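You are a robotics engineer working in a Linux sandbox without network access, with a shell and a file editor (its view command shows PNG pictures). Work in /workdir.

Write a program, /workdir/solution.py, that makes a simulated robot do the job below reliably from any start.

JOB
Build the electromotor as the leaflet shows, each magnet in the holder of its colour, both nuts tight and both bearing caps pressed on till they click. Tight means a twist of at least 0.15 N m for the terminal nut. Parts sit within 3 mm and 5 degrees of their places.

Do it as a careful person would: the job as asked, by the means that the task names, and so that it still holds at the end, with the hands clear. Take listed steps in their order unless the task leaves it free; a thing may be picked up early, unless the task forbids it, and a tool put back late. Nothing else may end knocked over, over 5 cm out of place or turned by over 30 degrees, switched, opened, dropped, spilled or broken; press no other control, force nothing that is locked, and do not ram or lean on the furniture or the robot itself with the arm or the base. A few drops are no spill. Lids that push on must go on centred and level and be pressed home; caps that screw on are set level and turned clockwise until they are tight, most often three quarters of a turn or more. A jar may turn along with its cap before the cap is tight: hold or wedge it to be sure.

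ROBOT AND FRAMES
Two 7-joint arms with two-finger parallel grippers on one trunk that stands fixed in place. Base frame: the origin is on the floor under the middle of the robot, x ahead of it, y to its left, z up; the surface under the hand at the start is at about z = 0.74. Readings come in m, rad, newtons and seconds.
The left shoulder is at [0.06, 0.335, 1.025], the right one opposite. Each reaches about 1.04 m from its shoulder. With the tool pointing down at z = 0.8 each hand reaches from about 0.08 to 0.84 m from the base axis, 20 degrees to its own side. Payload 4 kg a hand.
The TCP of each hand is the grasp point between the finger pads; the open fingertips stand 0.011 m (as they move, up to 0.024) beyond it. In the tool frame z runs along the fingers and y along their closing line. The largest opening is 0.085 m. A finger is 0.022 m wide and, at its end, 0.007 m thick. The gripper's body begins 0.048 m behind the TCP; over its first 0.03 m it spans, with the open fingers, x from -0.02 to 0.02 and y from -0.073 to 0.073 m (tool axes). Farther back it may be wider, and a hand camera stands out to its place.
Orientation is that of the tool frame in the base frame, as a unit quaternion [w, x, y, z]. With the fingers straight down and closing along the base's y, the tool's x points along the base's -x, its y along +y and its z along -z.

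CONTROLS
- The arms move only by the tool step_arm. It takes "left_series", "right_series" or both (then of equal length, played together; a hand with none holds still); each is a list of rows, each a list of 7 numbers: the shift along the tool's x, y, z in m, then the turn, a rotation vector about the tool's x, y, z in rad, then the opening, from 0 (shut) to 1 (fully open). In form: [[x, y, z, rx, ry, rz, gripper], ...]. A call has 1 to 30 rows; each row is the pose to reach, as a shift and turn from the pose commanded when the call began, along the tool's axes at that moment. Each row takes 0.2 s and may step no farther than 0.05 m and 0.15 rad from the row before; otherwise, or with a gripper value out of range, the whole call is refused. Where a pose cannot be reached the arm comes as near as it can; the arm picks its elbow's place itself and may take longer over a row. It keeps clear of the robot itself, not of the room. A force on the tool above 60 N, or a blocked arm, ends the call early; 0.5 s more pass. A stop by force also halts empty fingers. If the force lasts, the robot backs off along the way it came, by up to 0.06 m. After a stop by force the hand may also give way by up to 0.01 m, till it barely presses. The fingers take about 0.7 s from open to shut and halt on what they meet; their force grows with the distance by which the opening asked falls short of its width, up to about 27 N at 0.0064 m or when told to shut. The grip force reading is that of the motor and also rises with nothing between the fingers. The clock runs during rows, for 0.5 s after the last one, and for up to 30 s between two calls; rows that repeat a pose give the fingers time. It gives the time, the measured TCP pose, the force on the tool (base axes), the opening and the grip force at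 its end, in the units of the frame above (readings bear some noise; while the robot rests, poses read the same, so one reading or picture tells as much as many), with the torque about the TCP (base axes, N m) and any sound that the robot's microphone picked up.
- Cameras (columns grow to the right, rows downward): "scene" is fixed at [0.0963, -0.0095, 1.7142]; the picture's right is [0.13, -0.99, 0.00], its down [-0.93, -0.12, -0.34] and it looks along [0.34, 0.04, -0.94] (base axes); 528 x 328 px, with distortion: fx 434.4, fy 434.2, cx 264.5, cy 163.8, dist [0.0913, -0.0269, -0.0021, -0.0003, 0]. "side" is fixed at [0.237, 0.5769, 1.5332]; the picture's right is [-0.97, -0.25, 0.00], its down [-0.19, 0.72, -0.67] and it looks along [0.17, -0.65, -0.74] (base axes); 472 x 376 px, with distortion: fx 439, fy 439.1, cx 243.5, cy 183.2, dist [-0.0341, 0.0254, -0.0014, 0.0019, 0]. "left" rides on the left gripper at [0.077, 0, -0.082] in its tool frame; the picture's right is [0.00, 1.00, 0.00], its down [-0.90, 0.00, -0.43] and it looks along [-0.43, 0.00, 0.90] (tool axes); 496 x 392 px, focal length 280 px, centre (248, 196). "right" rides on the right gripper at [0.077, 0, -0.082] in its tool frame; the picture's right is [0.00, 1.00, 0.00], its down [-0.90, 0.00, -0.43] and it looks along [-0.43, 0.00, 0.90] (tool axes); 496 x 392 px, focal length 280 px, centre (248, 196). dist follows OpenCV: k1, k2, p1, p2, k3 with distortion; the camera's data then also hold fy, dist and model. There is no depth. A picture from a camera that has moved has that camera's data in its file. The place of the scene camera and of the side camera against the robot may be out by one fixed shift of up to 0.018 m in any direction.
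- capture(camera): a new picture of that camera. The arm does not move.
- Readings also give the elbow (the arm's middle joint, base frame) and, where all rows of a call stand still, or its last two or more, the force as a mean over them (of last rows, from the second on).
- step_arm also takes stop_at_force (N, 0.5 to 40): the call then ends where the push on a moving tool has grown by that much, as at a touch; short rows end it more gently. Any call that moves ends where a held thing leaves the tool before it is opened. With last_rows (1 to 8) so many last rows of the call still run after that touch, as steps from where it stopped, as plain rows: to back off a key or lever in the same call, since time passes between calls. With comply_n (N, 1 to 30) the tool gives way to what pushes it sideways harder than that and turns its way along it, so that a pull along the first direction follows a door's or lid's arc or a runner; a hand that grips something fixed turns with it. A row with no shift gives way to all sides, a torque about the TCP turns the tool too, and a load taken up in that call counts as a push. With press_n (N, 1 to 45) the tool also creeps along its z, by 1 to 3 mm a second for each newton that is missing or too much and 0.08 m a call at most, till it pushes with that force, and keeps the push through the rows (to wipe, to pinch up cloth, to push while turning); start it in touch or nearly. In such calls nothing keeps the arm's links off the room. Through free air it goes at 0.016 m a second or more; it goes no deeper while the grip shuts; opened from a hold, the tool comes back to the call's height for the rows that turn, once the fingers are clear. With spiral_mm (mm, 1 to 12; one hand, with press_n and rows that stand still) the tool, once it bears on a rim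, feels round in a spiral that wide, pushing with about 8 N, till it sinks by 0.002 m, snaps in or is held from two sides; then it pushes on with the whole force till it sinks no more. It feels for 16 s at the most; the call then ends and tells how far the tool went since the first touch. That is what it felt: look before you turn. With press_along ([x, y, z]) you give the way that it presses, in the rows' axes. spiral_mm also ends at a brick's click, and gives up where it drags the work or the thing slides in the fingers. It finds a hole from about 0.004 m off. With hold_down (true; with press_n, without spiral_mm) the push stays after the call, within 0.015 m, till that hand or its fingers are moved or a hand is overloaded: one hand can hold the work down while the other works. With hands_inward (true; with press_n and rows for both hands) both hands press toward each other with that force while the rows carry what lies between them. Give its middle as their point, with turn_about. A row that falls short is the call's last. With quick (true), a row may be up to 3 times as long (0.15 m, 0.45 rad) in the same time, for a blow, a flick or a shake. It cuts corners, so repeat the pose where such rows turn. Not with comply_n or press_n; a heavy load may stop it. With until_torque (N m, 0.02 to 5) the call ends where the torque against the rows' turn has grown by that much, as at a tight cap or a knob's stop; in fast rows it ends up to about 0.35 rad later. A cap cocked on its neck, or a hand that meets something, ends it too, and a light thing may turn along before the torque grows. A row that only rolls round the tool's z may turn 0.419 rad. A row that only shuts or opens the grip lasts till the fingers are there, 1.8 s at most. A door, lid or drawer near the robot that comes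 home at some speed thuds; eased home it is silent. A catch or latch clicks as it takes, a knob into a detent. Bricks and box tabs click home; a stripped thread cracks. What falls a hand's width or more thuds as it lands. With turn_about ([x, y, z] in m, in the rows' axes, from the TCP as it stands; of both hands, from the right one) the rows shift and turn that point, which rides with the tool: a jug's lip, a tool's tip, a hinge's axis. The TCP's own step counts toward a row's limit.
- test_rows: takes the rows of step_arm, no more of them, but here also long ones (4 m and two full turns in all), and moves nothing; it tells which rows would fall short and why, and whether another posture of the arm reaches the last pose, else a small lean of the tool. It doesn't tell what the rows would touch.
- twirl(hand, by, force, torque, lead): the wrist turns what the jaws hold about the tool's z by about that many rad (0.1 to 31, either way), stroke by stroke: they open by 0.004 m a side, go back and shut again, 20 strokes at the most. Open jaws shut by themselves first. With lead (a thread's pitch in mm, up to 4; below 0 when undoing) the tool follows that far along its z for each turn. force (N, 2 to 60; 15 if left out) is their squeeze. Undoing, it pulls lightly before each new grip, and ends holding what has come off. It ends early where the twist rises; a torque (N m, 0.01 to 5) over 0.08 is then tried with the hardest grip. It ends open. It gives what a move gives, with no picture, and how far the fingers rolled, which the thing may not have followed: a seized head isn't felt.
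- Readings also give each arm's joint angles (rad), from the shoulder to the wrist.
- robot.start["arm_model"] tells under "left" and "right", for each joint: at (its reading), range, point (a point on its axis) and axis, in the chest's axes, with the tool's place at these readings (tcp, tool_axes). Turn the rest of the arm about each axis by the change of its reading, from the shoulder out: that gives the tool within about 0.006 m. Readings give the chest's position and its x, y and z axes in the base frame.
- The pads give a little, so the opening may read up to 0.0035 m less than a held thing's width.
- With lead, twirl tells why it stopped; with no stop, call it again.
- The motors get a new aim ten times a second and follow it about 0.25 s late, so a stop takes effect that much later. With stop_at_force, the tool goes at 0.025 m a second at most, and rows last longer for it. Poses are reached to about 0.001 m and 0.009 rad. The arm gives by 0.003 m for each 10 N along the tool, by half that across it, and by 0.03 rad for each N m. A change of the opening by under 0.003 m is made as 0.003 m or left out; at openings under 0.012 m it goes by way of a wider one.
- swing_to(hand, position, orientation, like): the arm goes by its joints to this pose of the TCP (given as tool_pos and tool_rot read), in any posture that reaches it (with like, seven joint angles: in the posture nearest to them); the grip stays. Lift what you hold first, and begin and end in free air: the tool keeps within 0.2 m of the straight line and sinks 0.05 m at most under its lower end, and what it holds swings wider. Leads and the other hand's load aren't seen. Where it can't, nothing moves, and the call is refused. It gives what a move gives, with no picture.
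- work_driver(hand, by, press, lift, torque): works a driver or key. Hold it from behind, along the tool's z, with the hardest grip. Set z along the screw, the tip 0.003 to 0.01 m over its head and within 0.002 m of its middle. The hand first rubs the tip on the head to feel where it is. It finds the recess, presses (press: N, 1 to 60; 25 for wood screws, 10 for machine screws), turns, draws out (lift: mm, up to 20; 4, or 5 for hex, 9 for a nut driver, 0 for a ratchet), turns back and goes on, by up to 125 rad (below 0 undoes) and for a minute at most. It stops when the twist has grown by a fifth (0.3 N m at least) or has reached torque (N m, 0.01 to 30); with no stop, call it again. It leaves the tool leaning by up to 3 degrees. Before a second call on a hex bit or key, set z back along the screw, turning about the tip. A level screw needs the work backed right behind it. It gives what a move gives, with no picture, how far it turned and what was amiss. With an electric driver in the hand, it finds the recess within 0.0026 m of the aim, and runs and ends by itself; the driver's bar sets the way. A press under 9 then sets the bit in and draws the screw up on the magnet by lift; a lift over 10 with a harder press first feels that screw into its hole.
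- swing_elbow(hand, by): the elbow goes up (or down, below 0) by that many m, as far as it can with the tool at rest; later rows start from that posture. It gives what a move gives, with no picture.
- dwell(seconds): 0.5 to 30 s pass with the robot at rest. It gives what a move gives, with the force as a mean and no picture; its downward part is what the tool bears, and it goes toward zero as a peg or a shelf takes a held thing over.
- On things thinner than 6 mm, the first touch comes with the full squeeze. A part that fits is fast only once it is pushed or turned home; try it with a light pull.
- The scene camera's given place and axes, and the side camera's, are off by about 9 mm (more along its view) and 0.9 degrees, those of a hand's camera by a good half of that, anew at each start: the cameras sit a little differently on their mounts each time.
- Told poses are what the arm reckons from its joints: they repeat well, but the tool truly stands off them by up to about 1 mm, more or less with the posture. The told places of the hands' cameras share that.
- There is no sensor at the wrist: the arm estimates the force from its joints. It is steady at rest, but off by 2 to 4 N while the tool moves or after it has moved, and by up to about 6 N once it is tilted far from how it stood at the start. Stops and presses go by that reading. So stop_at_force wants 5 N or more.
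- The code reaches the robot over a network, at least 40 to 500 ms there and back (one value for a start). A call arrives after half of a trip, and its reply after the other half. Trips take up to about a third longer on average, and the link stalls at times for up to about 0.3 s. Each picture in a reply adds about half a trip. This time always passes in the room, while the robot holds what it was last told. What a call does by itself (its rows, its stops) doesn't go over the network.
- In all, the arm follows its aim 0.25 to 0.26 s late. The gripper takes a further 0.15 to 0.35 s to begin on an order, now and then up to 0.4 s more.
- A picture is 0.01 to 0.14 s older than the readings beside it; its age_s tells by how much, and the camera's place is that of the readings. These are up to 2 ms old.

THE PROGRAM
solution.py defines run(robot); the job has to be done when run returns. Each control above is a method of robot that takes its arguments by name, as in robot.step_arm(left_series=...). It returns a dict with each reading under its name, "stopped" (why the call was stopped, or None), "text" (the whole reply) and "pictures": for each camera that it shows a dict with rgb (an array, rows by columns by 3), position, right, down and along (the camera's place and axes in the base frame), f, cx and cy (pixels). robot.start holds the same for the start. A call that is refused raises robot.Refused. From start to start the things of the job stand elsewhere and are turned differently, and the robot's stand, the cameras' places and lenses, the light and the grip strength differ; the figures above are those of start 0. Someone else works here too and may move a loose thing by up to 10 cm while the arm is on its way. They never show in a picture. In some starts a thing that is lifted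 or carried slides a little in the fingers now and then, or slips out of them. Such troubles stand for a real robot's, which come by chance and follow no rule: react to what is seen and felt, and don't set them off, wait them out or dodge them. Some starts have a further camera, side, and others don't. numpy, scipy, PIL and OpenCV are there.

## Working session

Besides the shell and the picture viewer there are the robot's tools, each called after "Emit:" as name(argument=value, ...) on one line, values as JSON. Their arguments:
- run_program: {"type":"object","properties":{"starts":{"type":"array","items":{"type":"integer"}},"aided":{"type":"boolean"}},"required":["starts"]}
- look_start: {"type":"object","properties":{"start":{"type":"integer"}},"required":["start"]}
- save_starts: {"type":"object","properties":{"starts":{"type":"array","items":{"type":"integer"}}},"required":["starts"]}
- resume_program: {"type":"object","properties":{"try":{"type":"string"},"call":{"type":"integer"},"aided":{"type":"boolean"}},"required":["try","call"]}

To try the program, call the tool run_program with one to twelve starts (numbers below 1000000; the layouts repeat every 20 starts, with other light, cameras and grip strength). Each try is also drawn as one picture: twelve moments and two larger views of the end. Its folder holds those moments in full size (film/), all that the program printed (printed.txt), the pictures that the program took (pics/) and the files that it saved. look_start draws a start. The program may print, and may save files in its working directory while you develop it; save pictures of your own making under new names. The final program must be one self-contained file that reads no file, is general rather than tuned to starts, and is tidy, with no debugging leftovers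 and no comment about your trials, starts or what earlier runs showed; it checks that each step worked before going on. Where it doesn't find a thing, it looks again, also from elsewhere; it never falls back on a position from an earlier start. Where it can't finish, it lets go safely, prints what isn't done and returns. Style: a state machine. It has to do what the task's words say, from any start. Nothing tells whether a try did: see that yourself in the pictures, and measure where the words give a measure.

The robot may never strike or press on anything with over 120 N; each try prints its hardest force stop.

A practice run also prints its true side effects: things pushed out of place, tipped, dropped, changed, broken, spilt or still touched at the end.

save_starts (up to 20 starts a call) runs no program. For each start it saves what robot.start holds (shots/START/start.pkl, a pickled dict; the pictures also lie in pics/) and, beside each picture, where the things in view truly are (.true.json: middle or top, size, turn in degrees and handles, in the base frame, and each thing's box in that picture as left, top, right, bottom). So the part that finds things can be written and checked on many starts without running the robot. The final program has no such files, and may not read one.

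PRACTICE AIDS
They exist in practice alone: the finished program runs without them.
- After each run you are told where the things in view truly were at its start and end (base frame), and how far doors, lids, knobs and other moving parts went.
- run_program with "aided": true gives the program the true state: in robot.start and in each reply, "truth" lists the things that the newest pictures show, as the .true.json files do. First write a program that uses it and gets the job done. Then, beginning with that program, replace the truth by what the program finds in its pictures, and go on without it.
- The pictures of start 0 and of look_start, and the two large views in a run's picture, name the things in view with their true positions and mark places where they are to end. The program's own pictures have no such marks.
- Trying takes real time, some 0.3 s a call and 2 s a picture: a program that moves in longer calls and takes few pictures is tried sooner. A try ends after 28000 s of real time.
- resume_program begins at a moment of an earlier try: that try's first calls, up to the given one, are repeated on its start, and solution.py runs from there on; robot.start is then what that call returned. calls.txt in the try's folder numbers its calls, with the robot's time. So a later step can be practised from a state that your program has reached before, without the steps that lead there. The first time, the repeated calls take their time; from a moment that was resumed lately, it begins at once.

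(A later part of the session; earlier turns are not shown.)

```bash
cd /workdir && cat p3_hand.py
```

```text
# ---------------------------------------------------------------- the hands
# A hand's frame lies at its TCP, with z up along the wrist, y along the closing line and x away
# from the camera.

FLIP = np.diag([-1.0, 1, -1, 1])
CAMERA = pose(-0.077, 0, 0.082, ry=-25.5 * DEG) @ at(yaw=90) @ pose(rx=math.pi)
FULL_OPENING = 85.0
WRIST_RANGE = 175 * DEG
SHOULDER = np.array([0.06, 0.335])
ELBOW_ROOM = 100.0


def tip_depth(opening):
    """How far the fingertips stand below the TCP (mm); they swing forward as they shut."""
    return 11.2 - 43.4 + math.sqrt(57.15 ** 2 - (37.16 - (FULL_OPENING - opening) / 2) ** 2)


@functools.lru_cache(maxsize=64)
def finger_shapes(opening):
    """The two fingers; their links count as screens."""
    tip, inner = -tip_depth(opening), opening / 2
    profile = [(11, 37.8), (11, 4.5), (9.7, 1.3), (6.5, 0), (-6.5, 0), (-9.7, 1.3), (-11, 4.5), (-11, 37.8)]

    def finger(side):
        pad = np.array([[(x, side * y, tip + z) for x, z in profile] for y in (inner, inner + 6.65)])
        back = np.array([rect(15, thick, tip + z, 0, side * (inner + 6.7 + thick / 2))
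                         for z, thick in ((3, 2), (10, 6.3), (38, 6.3))])
        links = np.array([rect(28, 29, tip + 37, 0, side * (inner + 15.5)),
                          rect(40, 56 + 0.3 * inner, 80, 0, side * (34 + 0.15 * inner))])
        return Shape([pad], screens=[back, links])

    return finger(1), finger(-1)


WRIST = Shape(screens=[box(40, 80, 44, 96), rod(84, 96, 350, corners=10), box(26, 40, 79, 126, 44),
                       box(44, 36, 79, 126, -81), box(50, 90, 122, 185, -58)])


def hand_at(T, opening):
    """The two fingers and the wrist, each with its place."""
    return [(shape, T) for shape in (*finger_shapes(round(float(opening), 1)), WRIST)]


def room_for(T, opening, others, limit):
    """The gap in mm, up to `limit`, between the hand and other things; the wrist is given a wider berth."""
    return min(clearance(*piece, others, limit + berth) - berth
               for piece, berth in zip(hand_at(T, opening), (0, 0, 4)))


class Trouble(Exception):
    """A step did not work out."""


class Hand:
    """One arm with its gripper and camera."""

    def __init__(self, robot, side, sounds):
        self.robot, self.side, self.sounds = robot, side, sounds
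        self.sign = 1 if side == "left" else -1
        self.model = {name: np.array(entry) for name, entry in robot.start["arm_model"][side].items()}
        self.mount = CAMERA
        self.offsets = []
        self.wall = -math.inf
        self.read(robot.start)
        self.asked = min(self.opening, FULL_OPENING)

    def read(self, reply):
        w, x, y, z = reply[self.side + "_tool_rot"]
        tool = np.eye(4)
        tool[:3, :3] = Rotation.from_quat([x, y, z, w]).as_matrix()
        tool[:3, 3] = reply[self.side + "_tool_pos"]
        self.pose = self.reading = tool @ FLIP
        self.opening = reply[self.side + "_opening"] / MM
        self.joints = np.array(reply[self.side + "_joint angles"])
        return self.listen(reply)

    def listen(self, reply):
        self.sounds += [line for line in reply["text"].splitlines() if line.startswith("heard")]
        return reply

    def look(self):
        """A new picture, with the camera's and the hand's poses at that moment.

        The camera's told pose is steadier than the hand's reading, but stands off it: by one
        shift that is fixed in the room and by another that rides on the hand.
        """
        picture = Picture(self.listen(self.robot.capture(camera=self.side))["pictures"][self.side])
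        steady = picture.told @ inv(CAMERA)
        self.offsets.append(np.c_[np.eye(3), steady[:3, :3], self.reading[:3, 3] - steady[:3, 3]])
        rows = np.concatenate([np.eye(6, 7) / 20, *self.offsets])
        shifts = np.linalg.lstsq(rows[:, :6], rows[:, 6], rcond=None)[0]
        self.pose = picture.hand = pose(*shifts[:3]) @ steady @ pose(*shifts[3:])
        picture.camera = picture.hand @ self.mount
        picture.fingers = hand_at(picture.hand, self.opening)[:2]
        return picture

    def bearing(self, T):
        return math.atan2(T[1, 3] - self.sign * SHOULDER[1], T[0, 3] - SHOULDER[0])

    def twist(self, T):
        """About where the last joint stands in a pose."""
        return self.sign * wrap(math.pi + self.bearing(T) - yaw_of(straight(T)))

    def strain(self, T):
        """How far toward the end of its range that is, from 0 to 1."""
        return abs(self.twist(T)) / WRIST_RANGE

    def rows(self, poses, openings):
        rows = [[*map(float, unpack(FLIP @ T @ FLIP)), opening / FULL_OPENING] for T, opening in zip(poses, openings)]
        return {self.side + "_series": rows}

    def play(self, poses, openings=None, **options):
        """One call of step_arm through poses that are given relative to the hand."""
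        openings = openings or [self.asked] * len(poses)
        self.asked = openings[-1]
        return self.read(self.robot.step_arm(**self.rows(poses, openings), **options))

    def move(self, *goals, pace=30.0, **options):
        """One call, straight from goal to goal at `pace` mm a row."""
        rows, start = [], np.eye(4)
        for goal in goals:
            step = unpack(inv(self.pose @ start) @ goal)
            count = max(np.linalg.norm(step[:3]) / (pace * MM), np.linalg.norm(step[3:]) / 0.14)
            count = min(max(math.ceil(count), 1), 29 // len(goals))
            rows += [start @ pose(*step * k / count) for k in range(1, count + 1)]
            start = rows[-1]
        return self.play(rows + rows[-1:], **options)

    def shift(self, x=0.0, y=0.0, z=0.0, **options):
        return self.move(at(x, y, z) @ self.pose, **options)

    def turn_to(self, goal):
        """The turn about the vertical that leads to the goal, the way round that the wrist allows."""
        turn = wrap(yaw_of(straight(goal)) - yaw_of(straight(self.pose)))
        twist = self.joints[6] + wrap(self.twist(self.pose) - self.joints[6])
        twist += self.sign * (self.bearing(goal) - self.bearing(self.pose) - turn)
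        return turn - math.copysign(2 * math.pi, turn) if abs(twist) > math.pi and abs(turn) > 45 * DEG else turn

    def track(self, goals):
        """The joints and the elbow on the way through the goals; the arm turns its joints as little as it can."""
        joints = self.joints
        for start, goal in zip([self.pose, *goals], goals):
            step = np.r_[goal[:3, 3] - start[:3, 3], unpack(goal @ inv(start))[3:]] / 12
            for _ in range(12):
                T, axes, points = np.eye(4), [], []
                for axis, point, turn in zip(self.model["axis"], self.model["point"], joints - self.model["at"]):
                    axes.append(T[:3, :3] @ axis)
                    points.append(carry(T, point))
                    T = T @ pose(*point, *axis * turn) @ pose(*-point)
                rates = np.c_[np.cross(axes, carry(T, self.model["tcp"]) - points), axes].T
                joints = joints + np.linalg.pinv(rates, 0.01) @ step
                yield joints, points[3]

    def clears_wall(self, *goals):
        now, *later = (elbow[1] for _, elbow in self.track(goals))
        return min(later) > min(self.wall + ELBOW_ROOM * MM, now - 10 * MM)

    def at_ease(self, *goals):
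        """Whether the arm stays off the wall, and from folding shut or straightening its wrist, where it swerves."""
        folded = self.model["range"][3, 1] - 6 * DEG
        return self.clears_wall(*goals) and all(joints[3] < folded and joints[5] * np.sign(self.joints[5]) > 8 * DEG
                                                for joints, _ in self.track(goals))

    def reaches(self, goal):
        """Whether the upright hand can turn and go over the goal, lean as it does, and come down to it."""
        over = pose(z=self.pose[2, 3] - goal[2, 3]) @ goal
        midway = pose(rz=self.turn_to(straight(over)) / 2) @ self.pose
        midway[:3, 3] = (self.pose[:3, 3] + over[:3, 3]) / 2
        way = midway, straight(over), over, goal
        rows = self.rows([inv(self.pose) @ T for T in way], [self.asked] * 4)
        return self.at_ease(*way) and "fall short" not in self.robot.test_rows(**rows)["text"]

    def travel(self, goal, pace=30.0):
        """Through free air to the goal."""
        for _ in range(6):
            turn = self.turn_to(goal)
            way = goal[:3, 3] - self.pose[:3, 3]
            share = min(1.0, 140 * DEG / max(abs(turn), 1e-6), 25 * pace * MM / max(np.linalg.norm(way), 1e-6))
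            stage = goal
            if share < 1:
                stage = pose(rz=share * turn) @ self.pose
                stage[:3, 3] = self.pose[:3, 3] + share * way
            if not self.clears_wall(stage):
                self.read(self.robot.swing_elbow(hand=self.side, by=0.3))
            if not self.clears_wall(stage):
                raise Trouble("the " + self.side + " elbow would come too near the wall")
            reply = self.move(stage, pace=pace)
            if reply["stopped"]:
                raise Trouble("the " + self.side + " arm was stopped: " + str(reply["stopped"]))
            if self.near(goal, 4, 2):
                return
            if "out of reach" in reply["text"] and not self.near(stage, 4, 2):
                break
        raise Trouble("the " + self.side + " arm can't reach its goal")

    def feel_to(self, *goals):
        """Slowly to goals among things; a touch on the way is trouble."""
        if self.move(*goals, stop_at_force=9)["stopped"] or not self.near(goals[-1], 4, 2.5):
            raise Trouble("the " + self.side + " hand met something on its way")

    def near(self, goal, millimetres, degrees):
        off = unpack(inv(self.pose) @ goal)
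        return np.linalg.norm(off[:3]) < millimetres * MM and np.linalg.norm(off[3:]) < degrees * DEG

    def grip(self, opening):
        self.asked = opening
        return self.play([np.eye(4)] * 2)

    def holds_something(self):
        return self.opening > self.asked + 2.5

    def press(self, force, rows=8, **options):
        return self.play([np.eye(4)] * rows, press_n=force, **options)


def mount_from_fingers(picture):
    """The camera's pose on the hand, from where the fingers show."""
    def attempt(guess):
        def scene(v):
            return [(picture, finger, inv(guess @ pose(*v))) for finger, _ in picture.fingers]

        v = fit(scene, [0.02] * 3 + [0.005] * 3, (6, 4, 3, 2, 1.5), slide=24)
        return guess @ pose(*v), min(Sight(*term).support() for term in scene(v))

    guesses = [CAMERA @ at(x, y, z) for x in (-9, 0, 9) for y in (-12, -4, 4, 12) for z in range(-28, 29, 8)]
    return max(map(attempt, guesses), key=lambda found: found[1])[0]
```

```bash
cd /workdir && cat p5_job.py | sed -n 1,330p
```

```text
# ---------------------------------------------------------------- the job

TABLE_Z = 0.74
HOVER, HEADROOM = 88.0, 12.0
LOOKOUTS = (25, 270, 220, 180), (10, 60, 190, 180), (70, 110, 270, 180), (-20, 130, 200, 90), (-60, 250, 260, 230)
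PITCH, NUT_RISE, STROKE = 0.8, 5.6, 200.0
MOST_TRIES, MOST_SEARCHES, MOST_TWISTS, MOST_STATES = 12, 6, 6, 400


class Job:
    """The state machine: each state is a method that returns the next one."""

    def __init__(self, robot):
        self.robot, self.sounds, self.chance = robot, [], np.random.default_rng(0)
        self.hands = Hand(robot, "left", self.sounds), Hand(robot, "right", self.sounds)
        self.hand = self.hands[0]
        self.base = None
        self.todo, self.done = list(STEPS), []
        self.loose, self.layout, self.stands, self.blanks, self.blocked = [], [], [], [], []
        self.part = self.hold = self.width = self.seat = self.held = self.imprint = None
        self.pictures = []
        self.tries = self.searches = self.twists = self.turns = self.mishaps = 0

    def run(self):
        state = self.locate
        for _ in range(MOST_STATES):
            try:
                state = state()
            except (Trouble, self.robot.Refused) as trouble:
                print("trouble:", trouble)
                self.tries += 1
                state = self.recover
            if state is None or self.tries > MOST_TRIES:
                break
        self.finish()

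    # ------------------------------------------------------------ what is known

    @property
    def kind(self):
        return self.todo[0][0]

    def fitted(self):
        return [(kind.shape, self.base @ seat) for kind, seat in self.done]

    def others(self):
        """The stands, and all parts but the one that is being fetched."""
        return [*self.fitted(), *self.stands, *(part.solid for part in self.loose if part is not self.part)]

    def obstacles(self):
        return [(BASE, self.base), (PLATE, self.base), (LEAFLET, self.base), *self.others()]

    def note_parts(self, picture):
        """Brings the list of loose parts up to date with a picture; returns those that it shows."""
        kinds = [kind for kind in KINDS if any(kind is step[0] for step in self.todo)]
        seen = find_parts(picture, kinds, self.base, [*self.fitted(), *self.stands])
        hidden, unseen = silhouette(picture, picture.fingers), []
        for old in self.loose:
            rivals = [new for new in seen if apart(old.middle, new.middle) < 15]
            pixels = picture.project(carry(inv(picture.camera) @ old.place, old.kind.shape.cloud))
            if picture.inside(pixels).all() and hidden[tuple(pixels.astype(int).T[::-1])].mean() < 0.1:
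                again = follow(picture, old, [(BASE, self.base), *self.fitted()])
                if again and all(again.score > rival.score for rival in rivals):
                    seen = [new for new in seen if new not in rivals] + [again]
            elif not any(rival.kind is old.kind for rival in rivals):
                unseen.append(old)
        self.loose = without_doubles(seen + unseen)
        return [part for part in seen if part in self.loose]

    def looked_in_vain(self, point):
        return any(apart(point, blank) < 20 for blank in self.blanks)

    def on_offer(self):
        """The loose parts of the kind that the step needs."""
        return [part for part in self.loose if part.kind is self.kind and not self.looked_in_vain(part.middle)]

    def one_is_missing(self):
        return len(self.on_offer()) < sum(kind is self.kind for kind, _ in self.todo)

    def as_laid_out(self, part):
        return not self.tries and part.upright and any(apart(part.middle, middle) < 8 for middle in self.layout)

    def off_seat(self, place):
        return self.kind.off(self.base @ self.todo[0][1], place)

    def sits(self, kind, seat, pictures, spread):
        """Whether pictures show a part in its seat."""
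        others = [(other.shape, self.base @ place) for other, place in self.done if place is not seat]
        place, support = refine(pictures, kind.shape, self.base @ seat, spread, [(BASE, self.base), *others])
        sideways, height, turn = kind.off(self.base @ seat, place)
        return support > 0.45 and math.hypot(sideways, height) < 2.8 and turn < 4.5

    def height(self):
        """How far the held part stands above its seat, in mm."""
        return self.off_seat(self.hand.pose @ self.held)[1]

    def clicked(self):
        return any("snap" in sound or "click" in sound for sound in self.sounds)

    def is_fast(self):
        """Whether the held part is already joined to the motor, so that it must not be lifted."""
        sideways, height, _ = self.off_seat(self.hand.pose @ self.held)
        return sideways < 4 and height < NUT_RISE + 2 and (self.kind is NUT or self.kind is CAP and self.clicked())

    # ------------------------------------------------------------ moving about

    def lookout(self, hand, x, y, z, yaw):
        return self.base @ at(x, hand.sign * y, z, hand.sign * yaw)

    def raised(self, T):
        """A pose of the hand, lifted till it and its load clear everything, leaning or upright."""
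        things = [*hand_at(T, self.hand.opening), *hand_at(straight(T), self.hand.opening)]
        if self.held is not None:
            things += [(self.kind.shape, U @ self.held) for U in (T, straight(T))]
        standing = [(BRUSH.shape, self.base), *self.fitted(), *(part.solid for part in self.loose)]
        top = heights(standing).max() + HEADROOM * (1 + math.sin(tilt_of(T))) * MM
        return pose(z=max(0, top - heights(things).min())) @ T

    def pass_through(self, *stages):
        for stage in stages:
            if not self.hand.near(stage, 3, 1.5):
                self.hand.travel(stage)

    def rise(self):
        """Straight up to where nothing is in the way, and then upright."""
        over = self.raised(self.hand.pose)
        self.pass_through(over, straight(over) if tilt_of(over) > 10 * DEG else over)

    def fly(self, *goals):
        """Up, across, and gently down through the goals."""
        self.rise()
        over = self.raised(goals[0])
        self.pass_through(straight(over) if tilt_of(over) > 10 * DEG else over, over)
        if not self.hand.near(goals[-1], 4, 2):
            self.hand.feel_to(*goals)

    def view(self, goal):
        """A picture from this pose, with the fingers out of the way."""
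        self.rise()
        self.hand.asked = FULL_OPENING
        self.fly(goal)
        return self.hand.look()

    def look_round(self, spot, radius, turned=0):
        """Pictures of a spot from three sides, with the wrist near mid range at the last."""
        x, y, z = carry(inv(self.base), spot) / MM
        over = self.base @ at(min(x, LEAFLET_X - 50), y, z + 80 + 0.7 * radius / MM)
        middle = (self.hand.bearing(over) - yaw_of(over)) / DEG + 180 + turned
        side = 1 if self.hand.turn_to(over @ at(yaw=middle)) < 0 else -1
        return [self.view(self.raised(over @ at(yaw=middle + turn))) for turn in (115 * side, -115 * side, 0)]

    def park(self):
        self.rise()
        self.hand.asked = FULL_OPENING
        self.fly(self.lookout(self.hand, *LOOKOUTS[0]))

    def use(self, hand):
        """Works on with this hand; the other one waits at its first lookout."""
        if hand is not self.hand:
            self.park()
            self.hand = hand

    def let_go(self):
        hand = self.hand
        if hand.holds_something():
            hand.grip(min(hand.opening + 8, FULL_OPENING))
        self.held = None

    # ------------------------------------------------------------ states: getting ready

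    def locate(self):
        """Finds the base in the first pictures, or from other places over the table."""
        for spot in [None, *itertools.product((450, 330), (130, 330))]:
            for hand in self.hands:
                if spot:
                    hand.travel(at(spot[0], hand.sign * spot[1], 1080, 90 * hand.sign))
                picture = hand.look()
                if not spot:
                    hand.mount = mount_from_fingers(picture)
                    picture.camera = picture.hand @ hand.mount
                if self.base is None:
                    self.base = find_base(picture, TABLE_Z + BOARD_THICKNESS * MM)
            if self.base is not None:
                return self.calibrate
        print("the motor base is nowhere to be seen")
        return None

    def calibrate(self):
        """Learns how each camera sits on its hand, and looks over both halves of the board."""
        for hand in self.hands:
            hand.wall = self.base[1, 3] + WALL_Y * MM
            goal = self.lookout(hand, *LOOKOUTS[0])
            hand.travel(pose(z=max(0, hand.pose[2, 3] - goal[2, 3])) @ goal)
        self.loose, levels = [], []
        for hand in self.hands[::-1]:
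            self.hand = hand
            pictures = [self.view(self.lookout(hand, 0, 0, height, yaw) @ at(77 - 0.36 * (height + 57)))
                        for yaw, height in ((180, 190), (180, 105), (90, 105), (90, 190))]
            hand.mount, self.base = mount_from_base(pictures, self.base)
            levels.append(self.base[2, 3] / MM)
            self.note_parts(self.view(self.lookout(hand, *LOOKOUTS[0])))
        if np.ptp(levels) > 2.5 + self.tries:
            raise Trouble("the two cameras disagree on the height of the base")
        upright = [part for part in self.loose if part.upright]
        self.layout = [part.middle for part in upright]
        self.stands = [(part.kind.stand, part.place) for part in upright if part.kind.stand]
        return self.choose

    # ------------------------------------------------------------ states: fetching a part

    def choose(self):
        """Picks a part for the next step, first of all one that has fallen on the base, and a hand for it."""
        if not self.todo:
            return self.inspect
        self.part, self.pictures = None, []
        if self.one_is_missing() and self.searches < MOST_SEARCHES:
            return self.search
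        if not self.on_offer():
            print("no " + self.kind.name + " is to be found")
            return None
        self.part = min(self.on_offer(), key=lambda part: (not over_plate(self.base, part.middle), part.score < 0.5,
                                                           apart(part.middle, self.base[:3, 3])))
        across = carry(inv(self.base), self.part.middle)[1] / MM
        if abs(across) > 40:
            self.use(self.hands[0 if across > 0 else 1])
        return self.approach if self.as_laid_out(self.part) else self.examine

    def search(self):
        """Looks over the board from one place after another, till the missing part or a trace of it shows."""
        self.searches += 1
        x, y, _ = carry(inv(self.base), self.hand.pose[:3, 3]) / MM
        views = [(self.hand, np.clip(x, -20, 25), self.hand.sign * y, 200, 180)]
        views += [(hand, *view) for hand in sorted(self.hands, key=lambda h: h is not self.hand) for view in LOOKOUTS]
        clues, radius = [], self.kind.shape.radius + 8 * MM
        for hand, *view in views:
            self.use(hand)
            picture = self.view(self.lookout(hand, *view) @ at(yaw=20 * (self.searches % 3 - 1)))
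            self.note_parts(picture)
            if not self.one_is_missing():
                return self.choose
            clues += [clue for clue in find_clues(picture, self.kind, self.base, self.others())
                      if not self.looked_in_vain(clue[1])]
            if clues and likeliest(clues, radius)[0] > 1.5:
                break
        if clues:
            self.loose.append(Part(self.kind, pose(*likeliest(clues, radius)[1] - self.kind.shape.middle), 0))
        return self.choose

    def whim(self):
        """A random merit that grows with the failed tries, so that the same plan isn't made over and over."""
        return self.chance.uniform(0, max(self.tries - 3, 0))

    def room_to_shut(self, T, width):
        """The room in mm between fingers that shut on the part in this pose and what they must not clamp with it."""
        return room_for(T, width - 4, [*self.others(), *((fitting, self.base) for fitting in FITTINGS)], 6) - 1

    def plan_hold(self):
        """Chooses the hold from above and the way round that leave most room, here and at the seat."""
        hand, kind, obstacles = self.hand, self.kind, self.obstacles()

        def room(T, opening):
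            return room_for(T, opening, obstacles, 5) - hand.strain(T) ** 2 - 20 * (hand.strain(T) > 0.94)

        options = []
        for rank, (tips, width) in enumerate(kind.holds):
            for turn in range(0, 360, min(kind.twin, 180)):
                hold = tips @ at(0, 0, tip_depth(width), turn)
                seats = [self.todo[0][1] @ at(yaw=yaw) for yaw in range(0, 360, kind.twin)]
                there, seat = max(((room(self.base @ seat @ hold, width + 7), seat) for seat in seats), key=first)
                for slack in 16, 8:
                    here = room(self.part.place @ hold, width + slack)
                    if min(here, there, self.room_to_shut(self.part.place @ hold, width)) > -0.5:
                        merit = here + there + slack / 8 - rank / 2 + self.whim()
                        options.append((merit, hold, width, seat, width + slack))
        if options:
            _, self.hold, self.width, self.seat, hand.asked = max(options, key=first)
        return bool(options)

    def plan_pinch(self, slack, least_bite, asides):
        """Chooses the grip that has room, is in reach, and lets the part be put down nearest to upright."""
        hand, obstacles = self.hand, self.obstacles()
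        ground = [(BOARD, self.base), (TABLE, self.base), (PLATE, self.base)]

        def in_sight(T):
            eye, middle = (T @ hand.mount)[:3, 3], self.part.middle[None]
            return not any(shape.hides(carry(inv(U), eye), carry(inv(U), middle), 0)
                           for shape, U in self.others() if shape is not self.kind.stand)

        options = []
        for merit, hold, width in pinches(self.part, least_bite, asides):
            T = self.part.place @ hold
            if hand.strain(T) < 0.92 and room_for(T, width, ground, 1) > 0.8 and in_sight(T):
                room = min(self.room_to_shut(T, width), 3)
                for distance in 0, 8, 18, 32:
                    if room > -1:
                        room = room_for(backed_off(T, distance), width + slack, [self.part.solid, *obstacles], room)
                if room > -1:
                    merit += room - 15 * (room < 0.5) - hand.strain(T) ** 2 + self.whim()
                    options.append((merit, hold, width))
        out_of_reach = []
        for _, hold, width in sorted(options, key=first, reverse=True):
            if len(out_of_reach) < 40 and not any(np.allclose(hold[:3, :3], turn) for turn in out_of_reach):
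                if hand.reaches(self.part.place @ hold):
                    self.hold, self.width, self.seat, hand.asked = hold, width, None, width + slack
                    return True
                out_of_reach.append(hold[:3, :3])
        return False

    def approach(self):
        """Hovers over a part that stood as it was laid out, and sees that it still does."""
        hand = self.hand
        for _ in range(3):
            self.rise()
            if not self.plan_hold():
                break
            goal = self.part.place @ self.hold
            goal[2, 3] = self.base[2, 3] + (HOVER + tip_depth(self.width)) * MM
            if self.pictures and hand.near(goal, 8, 20):
                return self.grasp
            self.fly(goal)
            self.pictures = [hand.look()]
            there = [part for part in self.note_parts(self.pictures[0])
                     if part.kind is self.kind and apart(part.middle, self.part.middle) < 12]
            if not there:
                self.loose = [part for part in self.loose if part is not self.part]
                return self.choose
            self.part = there[0]
            if not self.as_laid_out(self.part):
```

```bash
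cd /workdir && cat p5_job.py | sed -n 330,640p; cat devrun.py; cat build.sh
```

```text
            if not self.as_laid_out(self.part):
                break
        return self.examine

    def study(self, supposed, turned):
        """The part that is being fetched, as pictures from round its supposed place show it."""
        self.pictures = self.look_round(supposed.middle, self.kind.shape.radius, turned)
        self.note_parts(self.pictures[-1])
        mates = [part for part in self.loose if part.kind is self.kind and apart(part.middle, supposed.middle) < 40]
        mate = min(mates, key=lambda part: apart(part.middle, supposed.middle), default=supposed)
        self.loose = [part for part in self.loose if part.kind is not self.kind and part.score > 0.55
                      or min(apart(part.middle, supposed.middle), apart(part.middle, mate.middle)) > 15]
        hints = [supposed.place, mate.place, self.base @ self.todo[0][1]]
        return solve(self.pictures, self.kind, mate.middle, self.base, self.others(), hints)

    def examine(self):
        """Learns just how a part lies that was moved or has fallen; a doubtful find has to show twice."""
        part = self.part
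        for turned in 0, 35, -35:
            spot, part = part.middle, self.study(part, turned)
            if part.score > (0.35 if turned and apart(part.middle, spot) < 3 else 0.55):
                self.part = part
                self.loose = [part, *(other for other in self.loose if not other.overlaps(part))]
                return self.plan
            if part.score < 0.25:
                break
        self.blanks.append(self.part.middle)
        return self.choose

    def plan(self):
        """Finds a way to take that part: as usual if it stands upright, else by a roomy or a tight pinch."""
        if self.part.upright and self.plan_hold() or self.plan_pinch(*ROOMY) or self.plan_pinch(*TIGHT):
            return self.grasp
        raise Trouble("the fingers can't get at the " + self.kind.name)

    def grasp(self):
        """Lowers the open fingers round the part, looks once more, and shuts them."""
        hand, shape, place = self.hand, self.kind.shape, self.part.place
        around = [(BASE, self.base), *self.others()]
        self.fly(backed_off(place @ self.hold, 25), place @ self.hold)
        self.pictures.append(hand.look())
        place, _ = refine(self.pictures, shape, place, (2, 2, 2, 0, 0, 3), around, (6, 4, 3, 2, 1.5))
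        if refine(self.pictures[-1:], shape, place, (1, 1, 1, 1, 1, 2), around)[1] < 0.35:
            raise Trouble("the " + self.kind.name + " is not between the fingers")
        if self.kind is NUT and self.part.upright:
            place = place @ pose(rz=yaw_of(self.part.place) - yaw_of(place))
        if not hand.near(place @ self.hold, 1.5, 1.5):
            hand.feel_to(place @ self.hold)
        hand.grip(0)
        if abs(hand.opening - self.width) > 3:
            raise Trouble("the fingers did not get hold of the " + self.kind.name)
        picture = hand.look()
        place, _ = refine([picture], shape, place, (1, 1, 0, 0, 0, 2), around)
        self.held = inv(picture.hand) @ place
        stand = [(self.kind.stand, place)] if self.kind.stand and self.part.upright else []
        self.imprint = Imprint(picture, shape, place, around + stand)
        self.loose.remove(self.part)
        self.blanks, self.blocked, self.searches, self.mishaps = [], [], 0, 0
        if self.seat is None:
            return self.set_down
        sideways, height, turn = self.off_seat(place)
        if sideways < 3 and height < self.kind.lead and turn < 8:
            yaw = yaw_of(inv(self.base @ self.seat) @ place)
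            self.seat = self.seat @ pose(rz=yaw - wrap(yaw, self.kind.twin * DEG))
            return self.insert
        return self.align

    def check_grip(self):
        if self.hand.opening < self.width - 4:
            raise Trouble("the " + self.kind.name + " slipped out")

    def find_in_hand(self, picture):
        """Follows the held part if it has slid; tells whether it can be made out at all."""
        held, support = self.imprint.find(picture, self.held, [(BASE, self.base), *self.fitted()])
        before, now = (picture.project(carry(inv(self.hand.mount) @ T, self.kind.shape.cloud))
                       for T in (self.held, held))
        if support > 0.5 and np.linalg.norm(now - before, axis=1).max() > 1.5:
            self.held = held
        return support > 0.5

    def free_place(self):
        """Where on its half of the board the hand can put the part down, upright if it can.

        The hand had best lean inward, and so had the part if it is to be taken and turned once more.
        """
        hand, hold, obstacles = self.hand, inv(self.held), self.obstacles()

        def rated(place):
            T, space = place @ hold, clearance(self.kind.shape, place, obstacles, 30)
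            if space < 6 or hand.strain(T) > 0.8 or any(apart(spot, place[:3, 3]) < 45 for spot in self.blocked):
                return -math.inf, place
            room = room_for(T, self.width + SLACK, obstacles, 10)
            inward = -hand.sign * (pose(rz=-hand.bearing(T)) @ (T + place))[1, 2]
            return space / 5 + room / 2 - 20 * (room < 3) + 4 * inward - hand.strain(T) ** 2 + self.whim(), place

        spots = list(itertools.product(range(-70, 91, 32), range(130, 251, 30)))
        for _, side in ways_down(self.kind, hold, self.width, -3):
            options = []
            for yaw in range(0, 360, 30):
                options += sorted((rated(self.lookout(hand, x, y, 0, yaw) @ side) for x, y in spots), key=first)[-3:]
            for merit, place in sorted(options, key=first, reverse=True):
                if merit > -math.inf and hand.reaches(place @ hold):
                    return place
        return self.part.place

    def set_down(self):
        """Puts the held part down on a free spot, to be taken anew."""
        hand = self.hand
        self.seat = None
        self.rise()
        self.check_grip()
        self.find_in_hand(hand.look())
        place = self.free_place()
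        self.blocked.append(place[:3, 3])
        self.fly(at(z=12) @ place @ inv(self.held))
        self.check_grip()
        self.find_in_hand(hand.look())
        goal = place @ inv(self.held)
        sunk = heights([(self.kind.shape, place)]).min() - heights(hand_at(goal, self.width)).min()
        goal = at(z=max(sunk / MM + 0.5, -0.5)) @ goal
        if not hand.at_ease(goal):
            raise Trouble("the arm can't put the " + self.kind.name + " down here")
        hand.move(at(z=6.5) @ goal, goal, pace=3, stop_at_force=7)
        self.let_go()
        self.loose.append(Part(self.kind, place, 0.5))
        self.tries += 1
        return self.choose

    # ------------------------------------------------------------ states: fitting it

    def find_base_again(self, picture, part_place):
        others = [(self.kind.shape, part_place), *self.fitted()]
        base, support = refine([picture], BASE, self.base, (2, 2, 2, 0, 0, 1), others)
        if support < 0.5:
            base, support = refine([picture], BASE, self.base, (8, 8, 2, 0, 0, 4), others, (6, 4, 3, 2, 1.5), 20)
        if support < 0.5:
            raise Trouble("can't make out the base")
        self.base = base

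    def measure(self):
        """Sees where the part sits in the fingers and where the base is; returns the hand's pose for the seat."""
        self.check_grip()
        picture = self.hand.look()
        if not self.find_in_hand(picture):
            raise Trouble("can't make out the " + self.kind.name + " in the fingers")
        self.find_base_again(picture, picture.hand @ self.held)
        return self.base @ self.seat @ inv(self.held)

    def align(self):
        """Brings the part over its seat and measures both, as it may have slid in the fingers."""
        hand, over = self.hand, at(z=self.kind.lead + 10)
        self.sounds.clear()
        self.fly(over @ self.base @ self.seat @ inv(self.held))
        for _ in range(4):
            goal = over @ self.measure()
            if hand.near(goal, 3, 2):
                return self.insert
            hand.feel_to(goal)
        raise Trouble("can't line the " + self.kind.name + " up with its seat")

    def insert(self):
        """Lowers the part till it bears, and pushes it home; if it sticks, feels round for the way in."""
        hand, kind = self.hand, self.kind
        goal = self.base @ self.seat @ inv(self.held)
        home = 2 + NUT_RISE * (kind is NUT) + 1.5 * (kind is CAP)
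        hand.move(at(z=min(self.height(), kind.lead + 3)) @ goal, at(z=-3) @ goal, pace=3, stop_at_force=6)
        self.check_grip()
        hand.press(kind.push)
        if self.height() > home:
            self.measure()
            sideways, height, turn = self.off_seat(hand.pose @ self.held)
            if height > home and sideways < 2.5 and turn < 4:
                hand.press(kind.push + 4, spiral_mm=2)
        self.check_grip()
        if self.height() > home:
            raise Trouble("the " + kind.name + " does not go into its seat")
        self.turns, self.twists = min(self.height() + 2, NUT_RISE) / PITCH + 0.5, 0
        return {NUT: self.screw, CAP: self.click}.get(kind, self.release)

    def over_stud(self, yaw):
        """The hand's pose for turning the nut from straight above."""
        return self.base @ self.todo[0][1] @ at(0, 0, self.height() - self.held[2, 3] / MM, yaw)

    def screw(self):
        """Runs the nut down stroke by stroke, with a grip so light that it slips where the nut sticks."""
        hand, loose, light = self.hand, self.width + 5, self.width - 4.5
        middle = 180 + (hand.bearing(hand.pose) - yaw_of(self.base)) / DEG

        def past_middle():
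            return wrap((yaw_of(hand.pose) - yaw_of(self.base)) / DEG - middle, 360)

        def roll(by, lead):
            rows = max(math.ceil(abs(by) / 23), 1)
            return [at(0, 0, lead * by / 360 * k / rows, by * k / rows) for k in range(1, rows + 1)]

        while self.turns > 0:
            if not hand.near(self.over_stud(middle + past_middle()), 2, 2):
                hand.grip(loose + 2)
                hand.feel_to(self.over_stud(middle + past_middle()))
            if hand.asked > self.width or past_middle() < 0:
                rows = roll(STROKE / 2 - past_middle(), 0)
                hand.play([at(), *rows, rows[-1]], [loose] * (len(rows) + 1) + [light])
            if abs(hand.opening - self.width) > 3:
                raise Trouble("the nut is not on its stud")
            start = past_middle()
            hand.play(roll(-STROKE / 2 - start, PITCH), until_torque=0.5)
            self.turns -= max(start - past_middle(), 30) / 360
        return self.tighten

    def tighten(self):
        """Twists the nut to well above the torque that counts as tight."""
        hand = self.hand
        hand.grip(self.width + 5)
        hand.travel(self.over_stud(200), pace=10)
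        torque = 0.25 if self.twists < 2 else 0.19
        reply = hand.read(self.robot.twirl(hand=hand.side, by=0.8, lead=PITCH, torque=torque, force=25))
        hand.asked = hand.opening
        if "rose to the torque" in str(reply["stopped"]):
            return self.release
        self.twists, self.turns = self.twists + 1, 0.8
        if self.twists < MOST_TWISTS:
            return self.screw
        raise Trouble("the nut does not get tight")

    def click(self):
        """Presses the cap on till it clicks."""
        for force in 22, 30, 40:
            self.check_grip()
            self.hand.press(force)
            if self.clicked():
                self.hand.press(4, rows=5)
                return self.release
        raise Trouble("the cap does not click")

    def release(self):
        """Lets go, rises, and sees that the part sits in its place; in doubt, from three sides."""
        hand, (kind, seat) = self.hand, self.todo[0]
        hand.grip(max(self.width + 7, min(hand.opening, FULL_OPENING)))
        self.held = None
        hand.shift(z=45)
        picture = hand.look()
        self.find_base_again(picture, self.base @ seat)
        if not self.sits(kind, seat, [picture], (0, 0, 3, 2, 2, 2)):
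            pictures = self.look_round(carry(self.base @ seat, kind.shape.middle), kind.shape.radius)
            if not self.sits(kind, seat, pictures, (2, 2, 2, 2, 2, 2)):
                raise Trouble("the " + kind.name + " does not sit in its place")
        self.done.append(self.todo.pop(0))
        self.sounds.clear()
        self.tries = 0
        return self.choose

    # ------------------------------------------------------------ states: trouble, and the end

    def carrying(self):
        self.hand.grip(self.hand.asked)
        return self.held is not None and self.hand.holds_something() and not self.is_fast()

    def recover(self):
        """Tries once more with a part that is still held, then puts it down; else starts the step anew."""
        if not self.layout:
            return self.locate
        if self.carrying():
            self.mishaps += 1
            return self.align if self.seat is not None and self.mishaps < 3 else self.set_down
        self.let_go()
        self.rise()
        return self.choose

    def inspect(self):
        """Looks at the finished motor from three sides, to see that all still sits in its place."""
        pictures = self.look_round((self.base @ at(z=40))[:3, 3], 70 * MM)
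        for kind, seat in self.done:
            if not self.sits(kind, seat, pictures, (1, 1, 1, 1, 1, 1)):
                print("can't confirm that the " + kind.name + " still sits in its place")
        return None

    def unload(self):
        if self.carrying():
            self.set_down()

    def finish(self):
        """Puts down what is held, clears the hand away, and tells what is left to do."""
        for action in [self.unload] * 3 + [self.let_go, self.park] if self.base is not None else []:
            try:
                action()
            except (Trouble, self.robot.Refused) as trouble:
                print("trouble:", trouble)
        for kind, _ in self.todo:
            print("not done:", kind.name)


def run(robot):
    Job(robot).run()

# ======== dev only
import pickle, sys, time, traceback
np.set_printoptions(precision=2, suppress=True, linewidth=200)
U = np.array([1e3, 1e3, 1e3, 57.3, 57.3, 57.3])
SHOTS = []; STATES = {}; TRACK = []; LOG = open('log.txt', 'w'); _print = print
def log(*a): _print(*a, file=LOG, flush=True)
def print(*a, **k):
    log(*a)
    if not str(a[0]).startswith(QUIET): _print(*a)
T0 = time.time(); LIMIT = 1200; QUIET = ('placed', ' ')
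class Guard(BaseException): pass
class Spy:
    def __init__(s, robot):
        s._r = robot; s.start = robot.start; s.Refused = robot.Refused; s.n = 0; s.last = robot.start; s.t = robot.start.get('t', 0)
    def __getattr__(s, name):
        f = getattr(s._r, name)
        def call(**kw):
            if time.time() - T0 > LIMIT or s.n > LIMIT: raise Guard()
            r = f(**kw); s.n += 1
            if name == 'test_rows':
                log(f'   [{s.n} test]', r['text'][:110]); return r
            s.last = r; s.t = r.get('t', s.t)
            if 'left_elbow' in r: TRACK.append((s.n, name, kw, {k: v for k, v in r.items() if k.startswith(('left_', 'right_'))}))
            extra = [l for l in r['text'].split('\n') if not l.startswith(('t:', 'left_', 'right_', 'chest', 'left joints', 'right joints'))]
            extra = [l for l in extra if not l.startswith('stops so far')]
            if name != 'capture' and (extra or r.get('stopped')):
                log(f'   [{s.n} {name} t={s.t}]', ' | '.join(extra)[:300])
            return r
        return call
_read = Hand.read
def read(self, reply):
    self.reply = reply; self.force = np.array(reply[self.side + '_force']); return _read(self, reply)
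Hand.read = read
_look = Hand.look
def look(self):
    p = _look(self); r = self.reply
    SHOTS.append(dict(n=self.robot.n, side=self.side, data=self.robot.last['pictures'][self.side], reply={k: v for k, v in r.items() if k not in ('pictures', 'truth', 'arm_model')}, mount=self.mount, truth=self.robot.last.get('truth'), job=snapshot()))
    log(f'   [{self.robot.n} shot {len(SHOTS)-1}]')
    return p
Hand.look = look
_refine = refine
def refine(pictures, shape, place, spread, others=(), reaches=(4, 3, 2, 1.5), slide=0, axes=None):
    out = _refine(pictures, shape, place, spread, others, reaches, slide, axes)
    who = sys._getframe(1).f_code.co_name
    if who == 'sits': print('placed', JOB.kind.name if JOB.todo else 'end', unpack(inv(place) @ out[0]) * U, round(out[1], 2))
    elif who not in ('match_blob', 'find_base', 'follow', '<listcomp>', 'find', 'solve'):
        log(f'     refine {who} {"base" if shape is BASE else "part"} moved', unpack(inv(place) @ out[0]) * U, round(out[1], 2))
    return out
_find = Imprint.find
def find(self, picture, held, others):
    out = _find(self, picture, held, others)
    log('     in hand', (carry(out[0], self.middle) - carry(held, self.middle)) * 1e3, unpack(out[0] @ inv(held))[3:] / DEG, round(out[1], 2))
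    return out
Imprint.find = find
_press = Hand.press
def press(self, force, rows=8, **o):
    r = _press(self, force, rows, **o)
    if JOB.held is not None and JOB.seat is not None: log(f'     press {force} {o}', unpack(inv(JOB.base @ JOB.seat) @ self.pose @ JOB.held) * U, 'F', self.force, 'open', self.opening)
    return r
Hand.press = press
_note = Job.note_parts
def note_parts(self, picture):
    seen = _note(self, picture)
    log('     seen', '; '.join(f'{p.kind.name[-6:]} t{tilt_of(p.place)/DEG:.0f} {(carry(inv(self.base), p.middle)*1e3).round().astype(int).tolist()} {yaw_of(p.place)/DEG:.0f} s{p.score:.2f}' for p in seen))
    return seen
Job.note_parts = note_parts
_fih = Job.find_in_hand
def find_in_hand(self, picture):
    old = self.held; ok = _fih(self, picture)
    if self.held is not old: print('slid', (unpack(self.held @ inv(old)) * U).round(1))
    return ok
Job.find_in_hand = find_in_hand
_solve = solve
def solve(pictures, kind, spot, base, known, seat):
    p = _solve(pictures, kind, spot, base, known, seat)
    log('     solved', (carry(inv(base), p.middle) / MM).round(), 'from', (carry(inv(base), spot) / MM).round(), f'tilt {tilt_of(p.place)/DEG:.0f} s{p.score:.2f}')
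    return p
_pinch = Job.plan_pinch
def plan_pinch(self, *a):
    t = time.time(); ok = _pinch(self, *a)
    if ok:
        T = self.part.place @ self.hold; w = ways_down(self.kind, self.hold, self.width)[0][1]
        log(f'     pinch {a[0]} width {self.width} tilt {tilt_of(T)/DEG:.0f} cam {T[2,0]:.2f} side {T[2,1]:.2f} put up {w[2,2]:.0f} tilt {tilt_of(w @ self.hold)/DEG:.0f} {time.time()-t:.1f}s')
    return ok
Job.plan_pinch = plan_pinch
def enc(v):
    if isinstance(v, Kind): return ('K', KINDS.index(v))
    if isinstance(v, Shape): return ('S', [k.stand for k in KINDS].index(v))
    if isinstance(v, Part): return ('P', id(v), KINDS.index(v.kind), v.place, v.score)
    if isinstance(v, Hand): return ('H', v.side)
    if isinstance(v, list): return ('L', [enc(x) for x in v])
    if isinstance(v, tuple): return ('T', [enc(x) for x in v])
    if isinstance(v, Picture): return ('V', None)
    if isinstance(v, Imprint): return ('I', vars(v))
    return ('V', v)
def dec(e, job, memo):
    k = e[0]
    if k == 'K': return KINDS[e[1]]
    if k == 'S': return KINDS[e[1]].stand
    if k == 'P': return memo.setdefault(e[1], Part(KINDS[e[2]], *e[3:]))
    if k == 'I':
        o = Imprint.__new__(Imprint); vars(o).update(e[1]); return o
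    if k == 'H': return job.hands[e[1] == 'right']
    if k == 'L': return [dec(x, job, memo) for x in e[1]]
    if k == 'T': return tuple(dec(x, job, memo) for x in e[1])
    return e[1]
def snapshot():
    return dict(job={k: enc(v) for k, v in vars(JOB).items() if k not in ('robot', 'hands', 'pictures', 'sounds', 'chance') and not callable(v)},
                hands=[dict(wall=h.wall, mount=h.mount, asked=h.asked, offsets=list(h.offsets)) for h in JOB.hands])
def restore(job, snap):
    memo = {}
    for k, e in snap['job'].items(): setattr(job, k, dec(e, job, memo))
    for h, d in zip(job.hands, snap['hands']): vars(h).update(d)
def traced(name):
    f = getattr(Job, name)
    def state(self):
        STATES[self.robot.n] = (name, snapshot())
        h = self.hand
        log(f'{name} call {self.robot.n} t={self.robot.t} {self.todo[0][0].name if self.todo else ""} {h.side}',
            '' if self.base is None else (unpack(inv(self.base) @ h.pose) * U).round(1), f'open {h.opening:.1f} wrist {h.joints[6]/DEG:.0f}')
        if HOOK: 
            other = HOOK(self, name)
            if other: return other
        return f(self)
    state.__name__ = name
    setattr(Job, name, state)
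for _n in 'locate calibrate choose search approach grasp align insert screw tighten click release recover inspect finish examine plan set_down'.split():
    if hasattr(Job, _n): traced(_n)
HOOK = None; RESUME = None
def run(robot):
    global JOB
    t0 = time.time()
    try:
        JOB = Job(Spy(robot))
        if RESUME:
            name, snap = pickle.loads(RESUME); restore(JOB, snap); JOB.locate = getattr(JOB, name)
        JOB.run()
    except (Exception, Guard): print(traceback.format_exc())
    _print('robot time', JOB.robot.t, 'real', round(time.time() - t0), 'calls', JOB.robot.n)
    if TRACK and JOB.base is not None: _print('elbows', (np.array([max(t[3]['left_elbow'][1] for t in TRACK), min(t[3]['right_elbow'][1] for t in TRACK)]) - JOB.base[1, 3]).round(2))
    pickle.dump(TRACK, open('track.pkl', 'wb'))
    pickle.dump(SHOTS, open('shots.pkl', 'wb')); pickle.dump(STATES, open('states.pkl', 'wb'))
cat p1_core.py p2_kit.py p3_hand.py p4_*.py p5_*.py 2>/dev/null > lib.py
cat lib.py "$@" > solution.py
```

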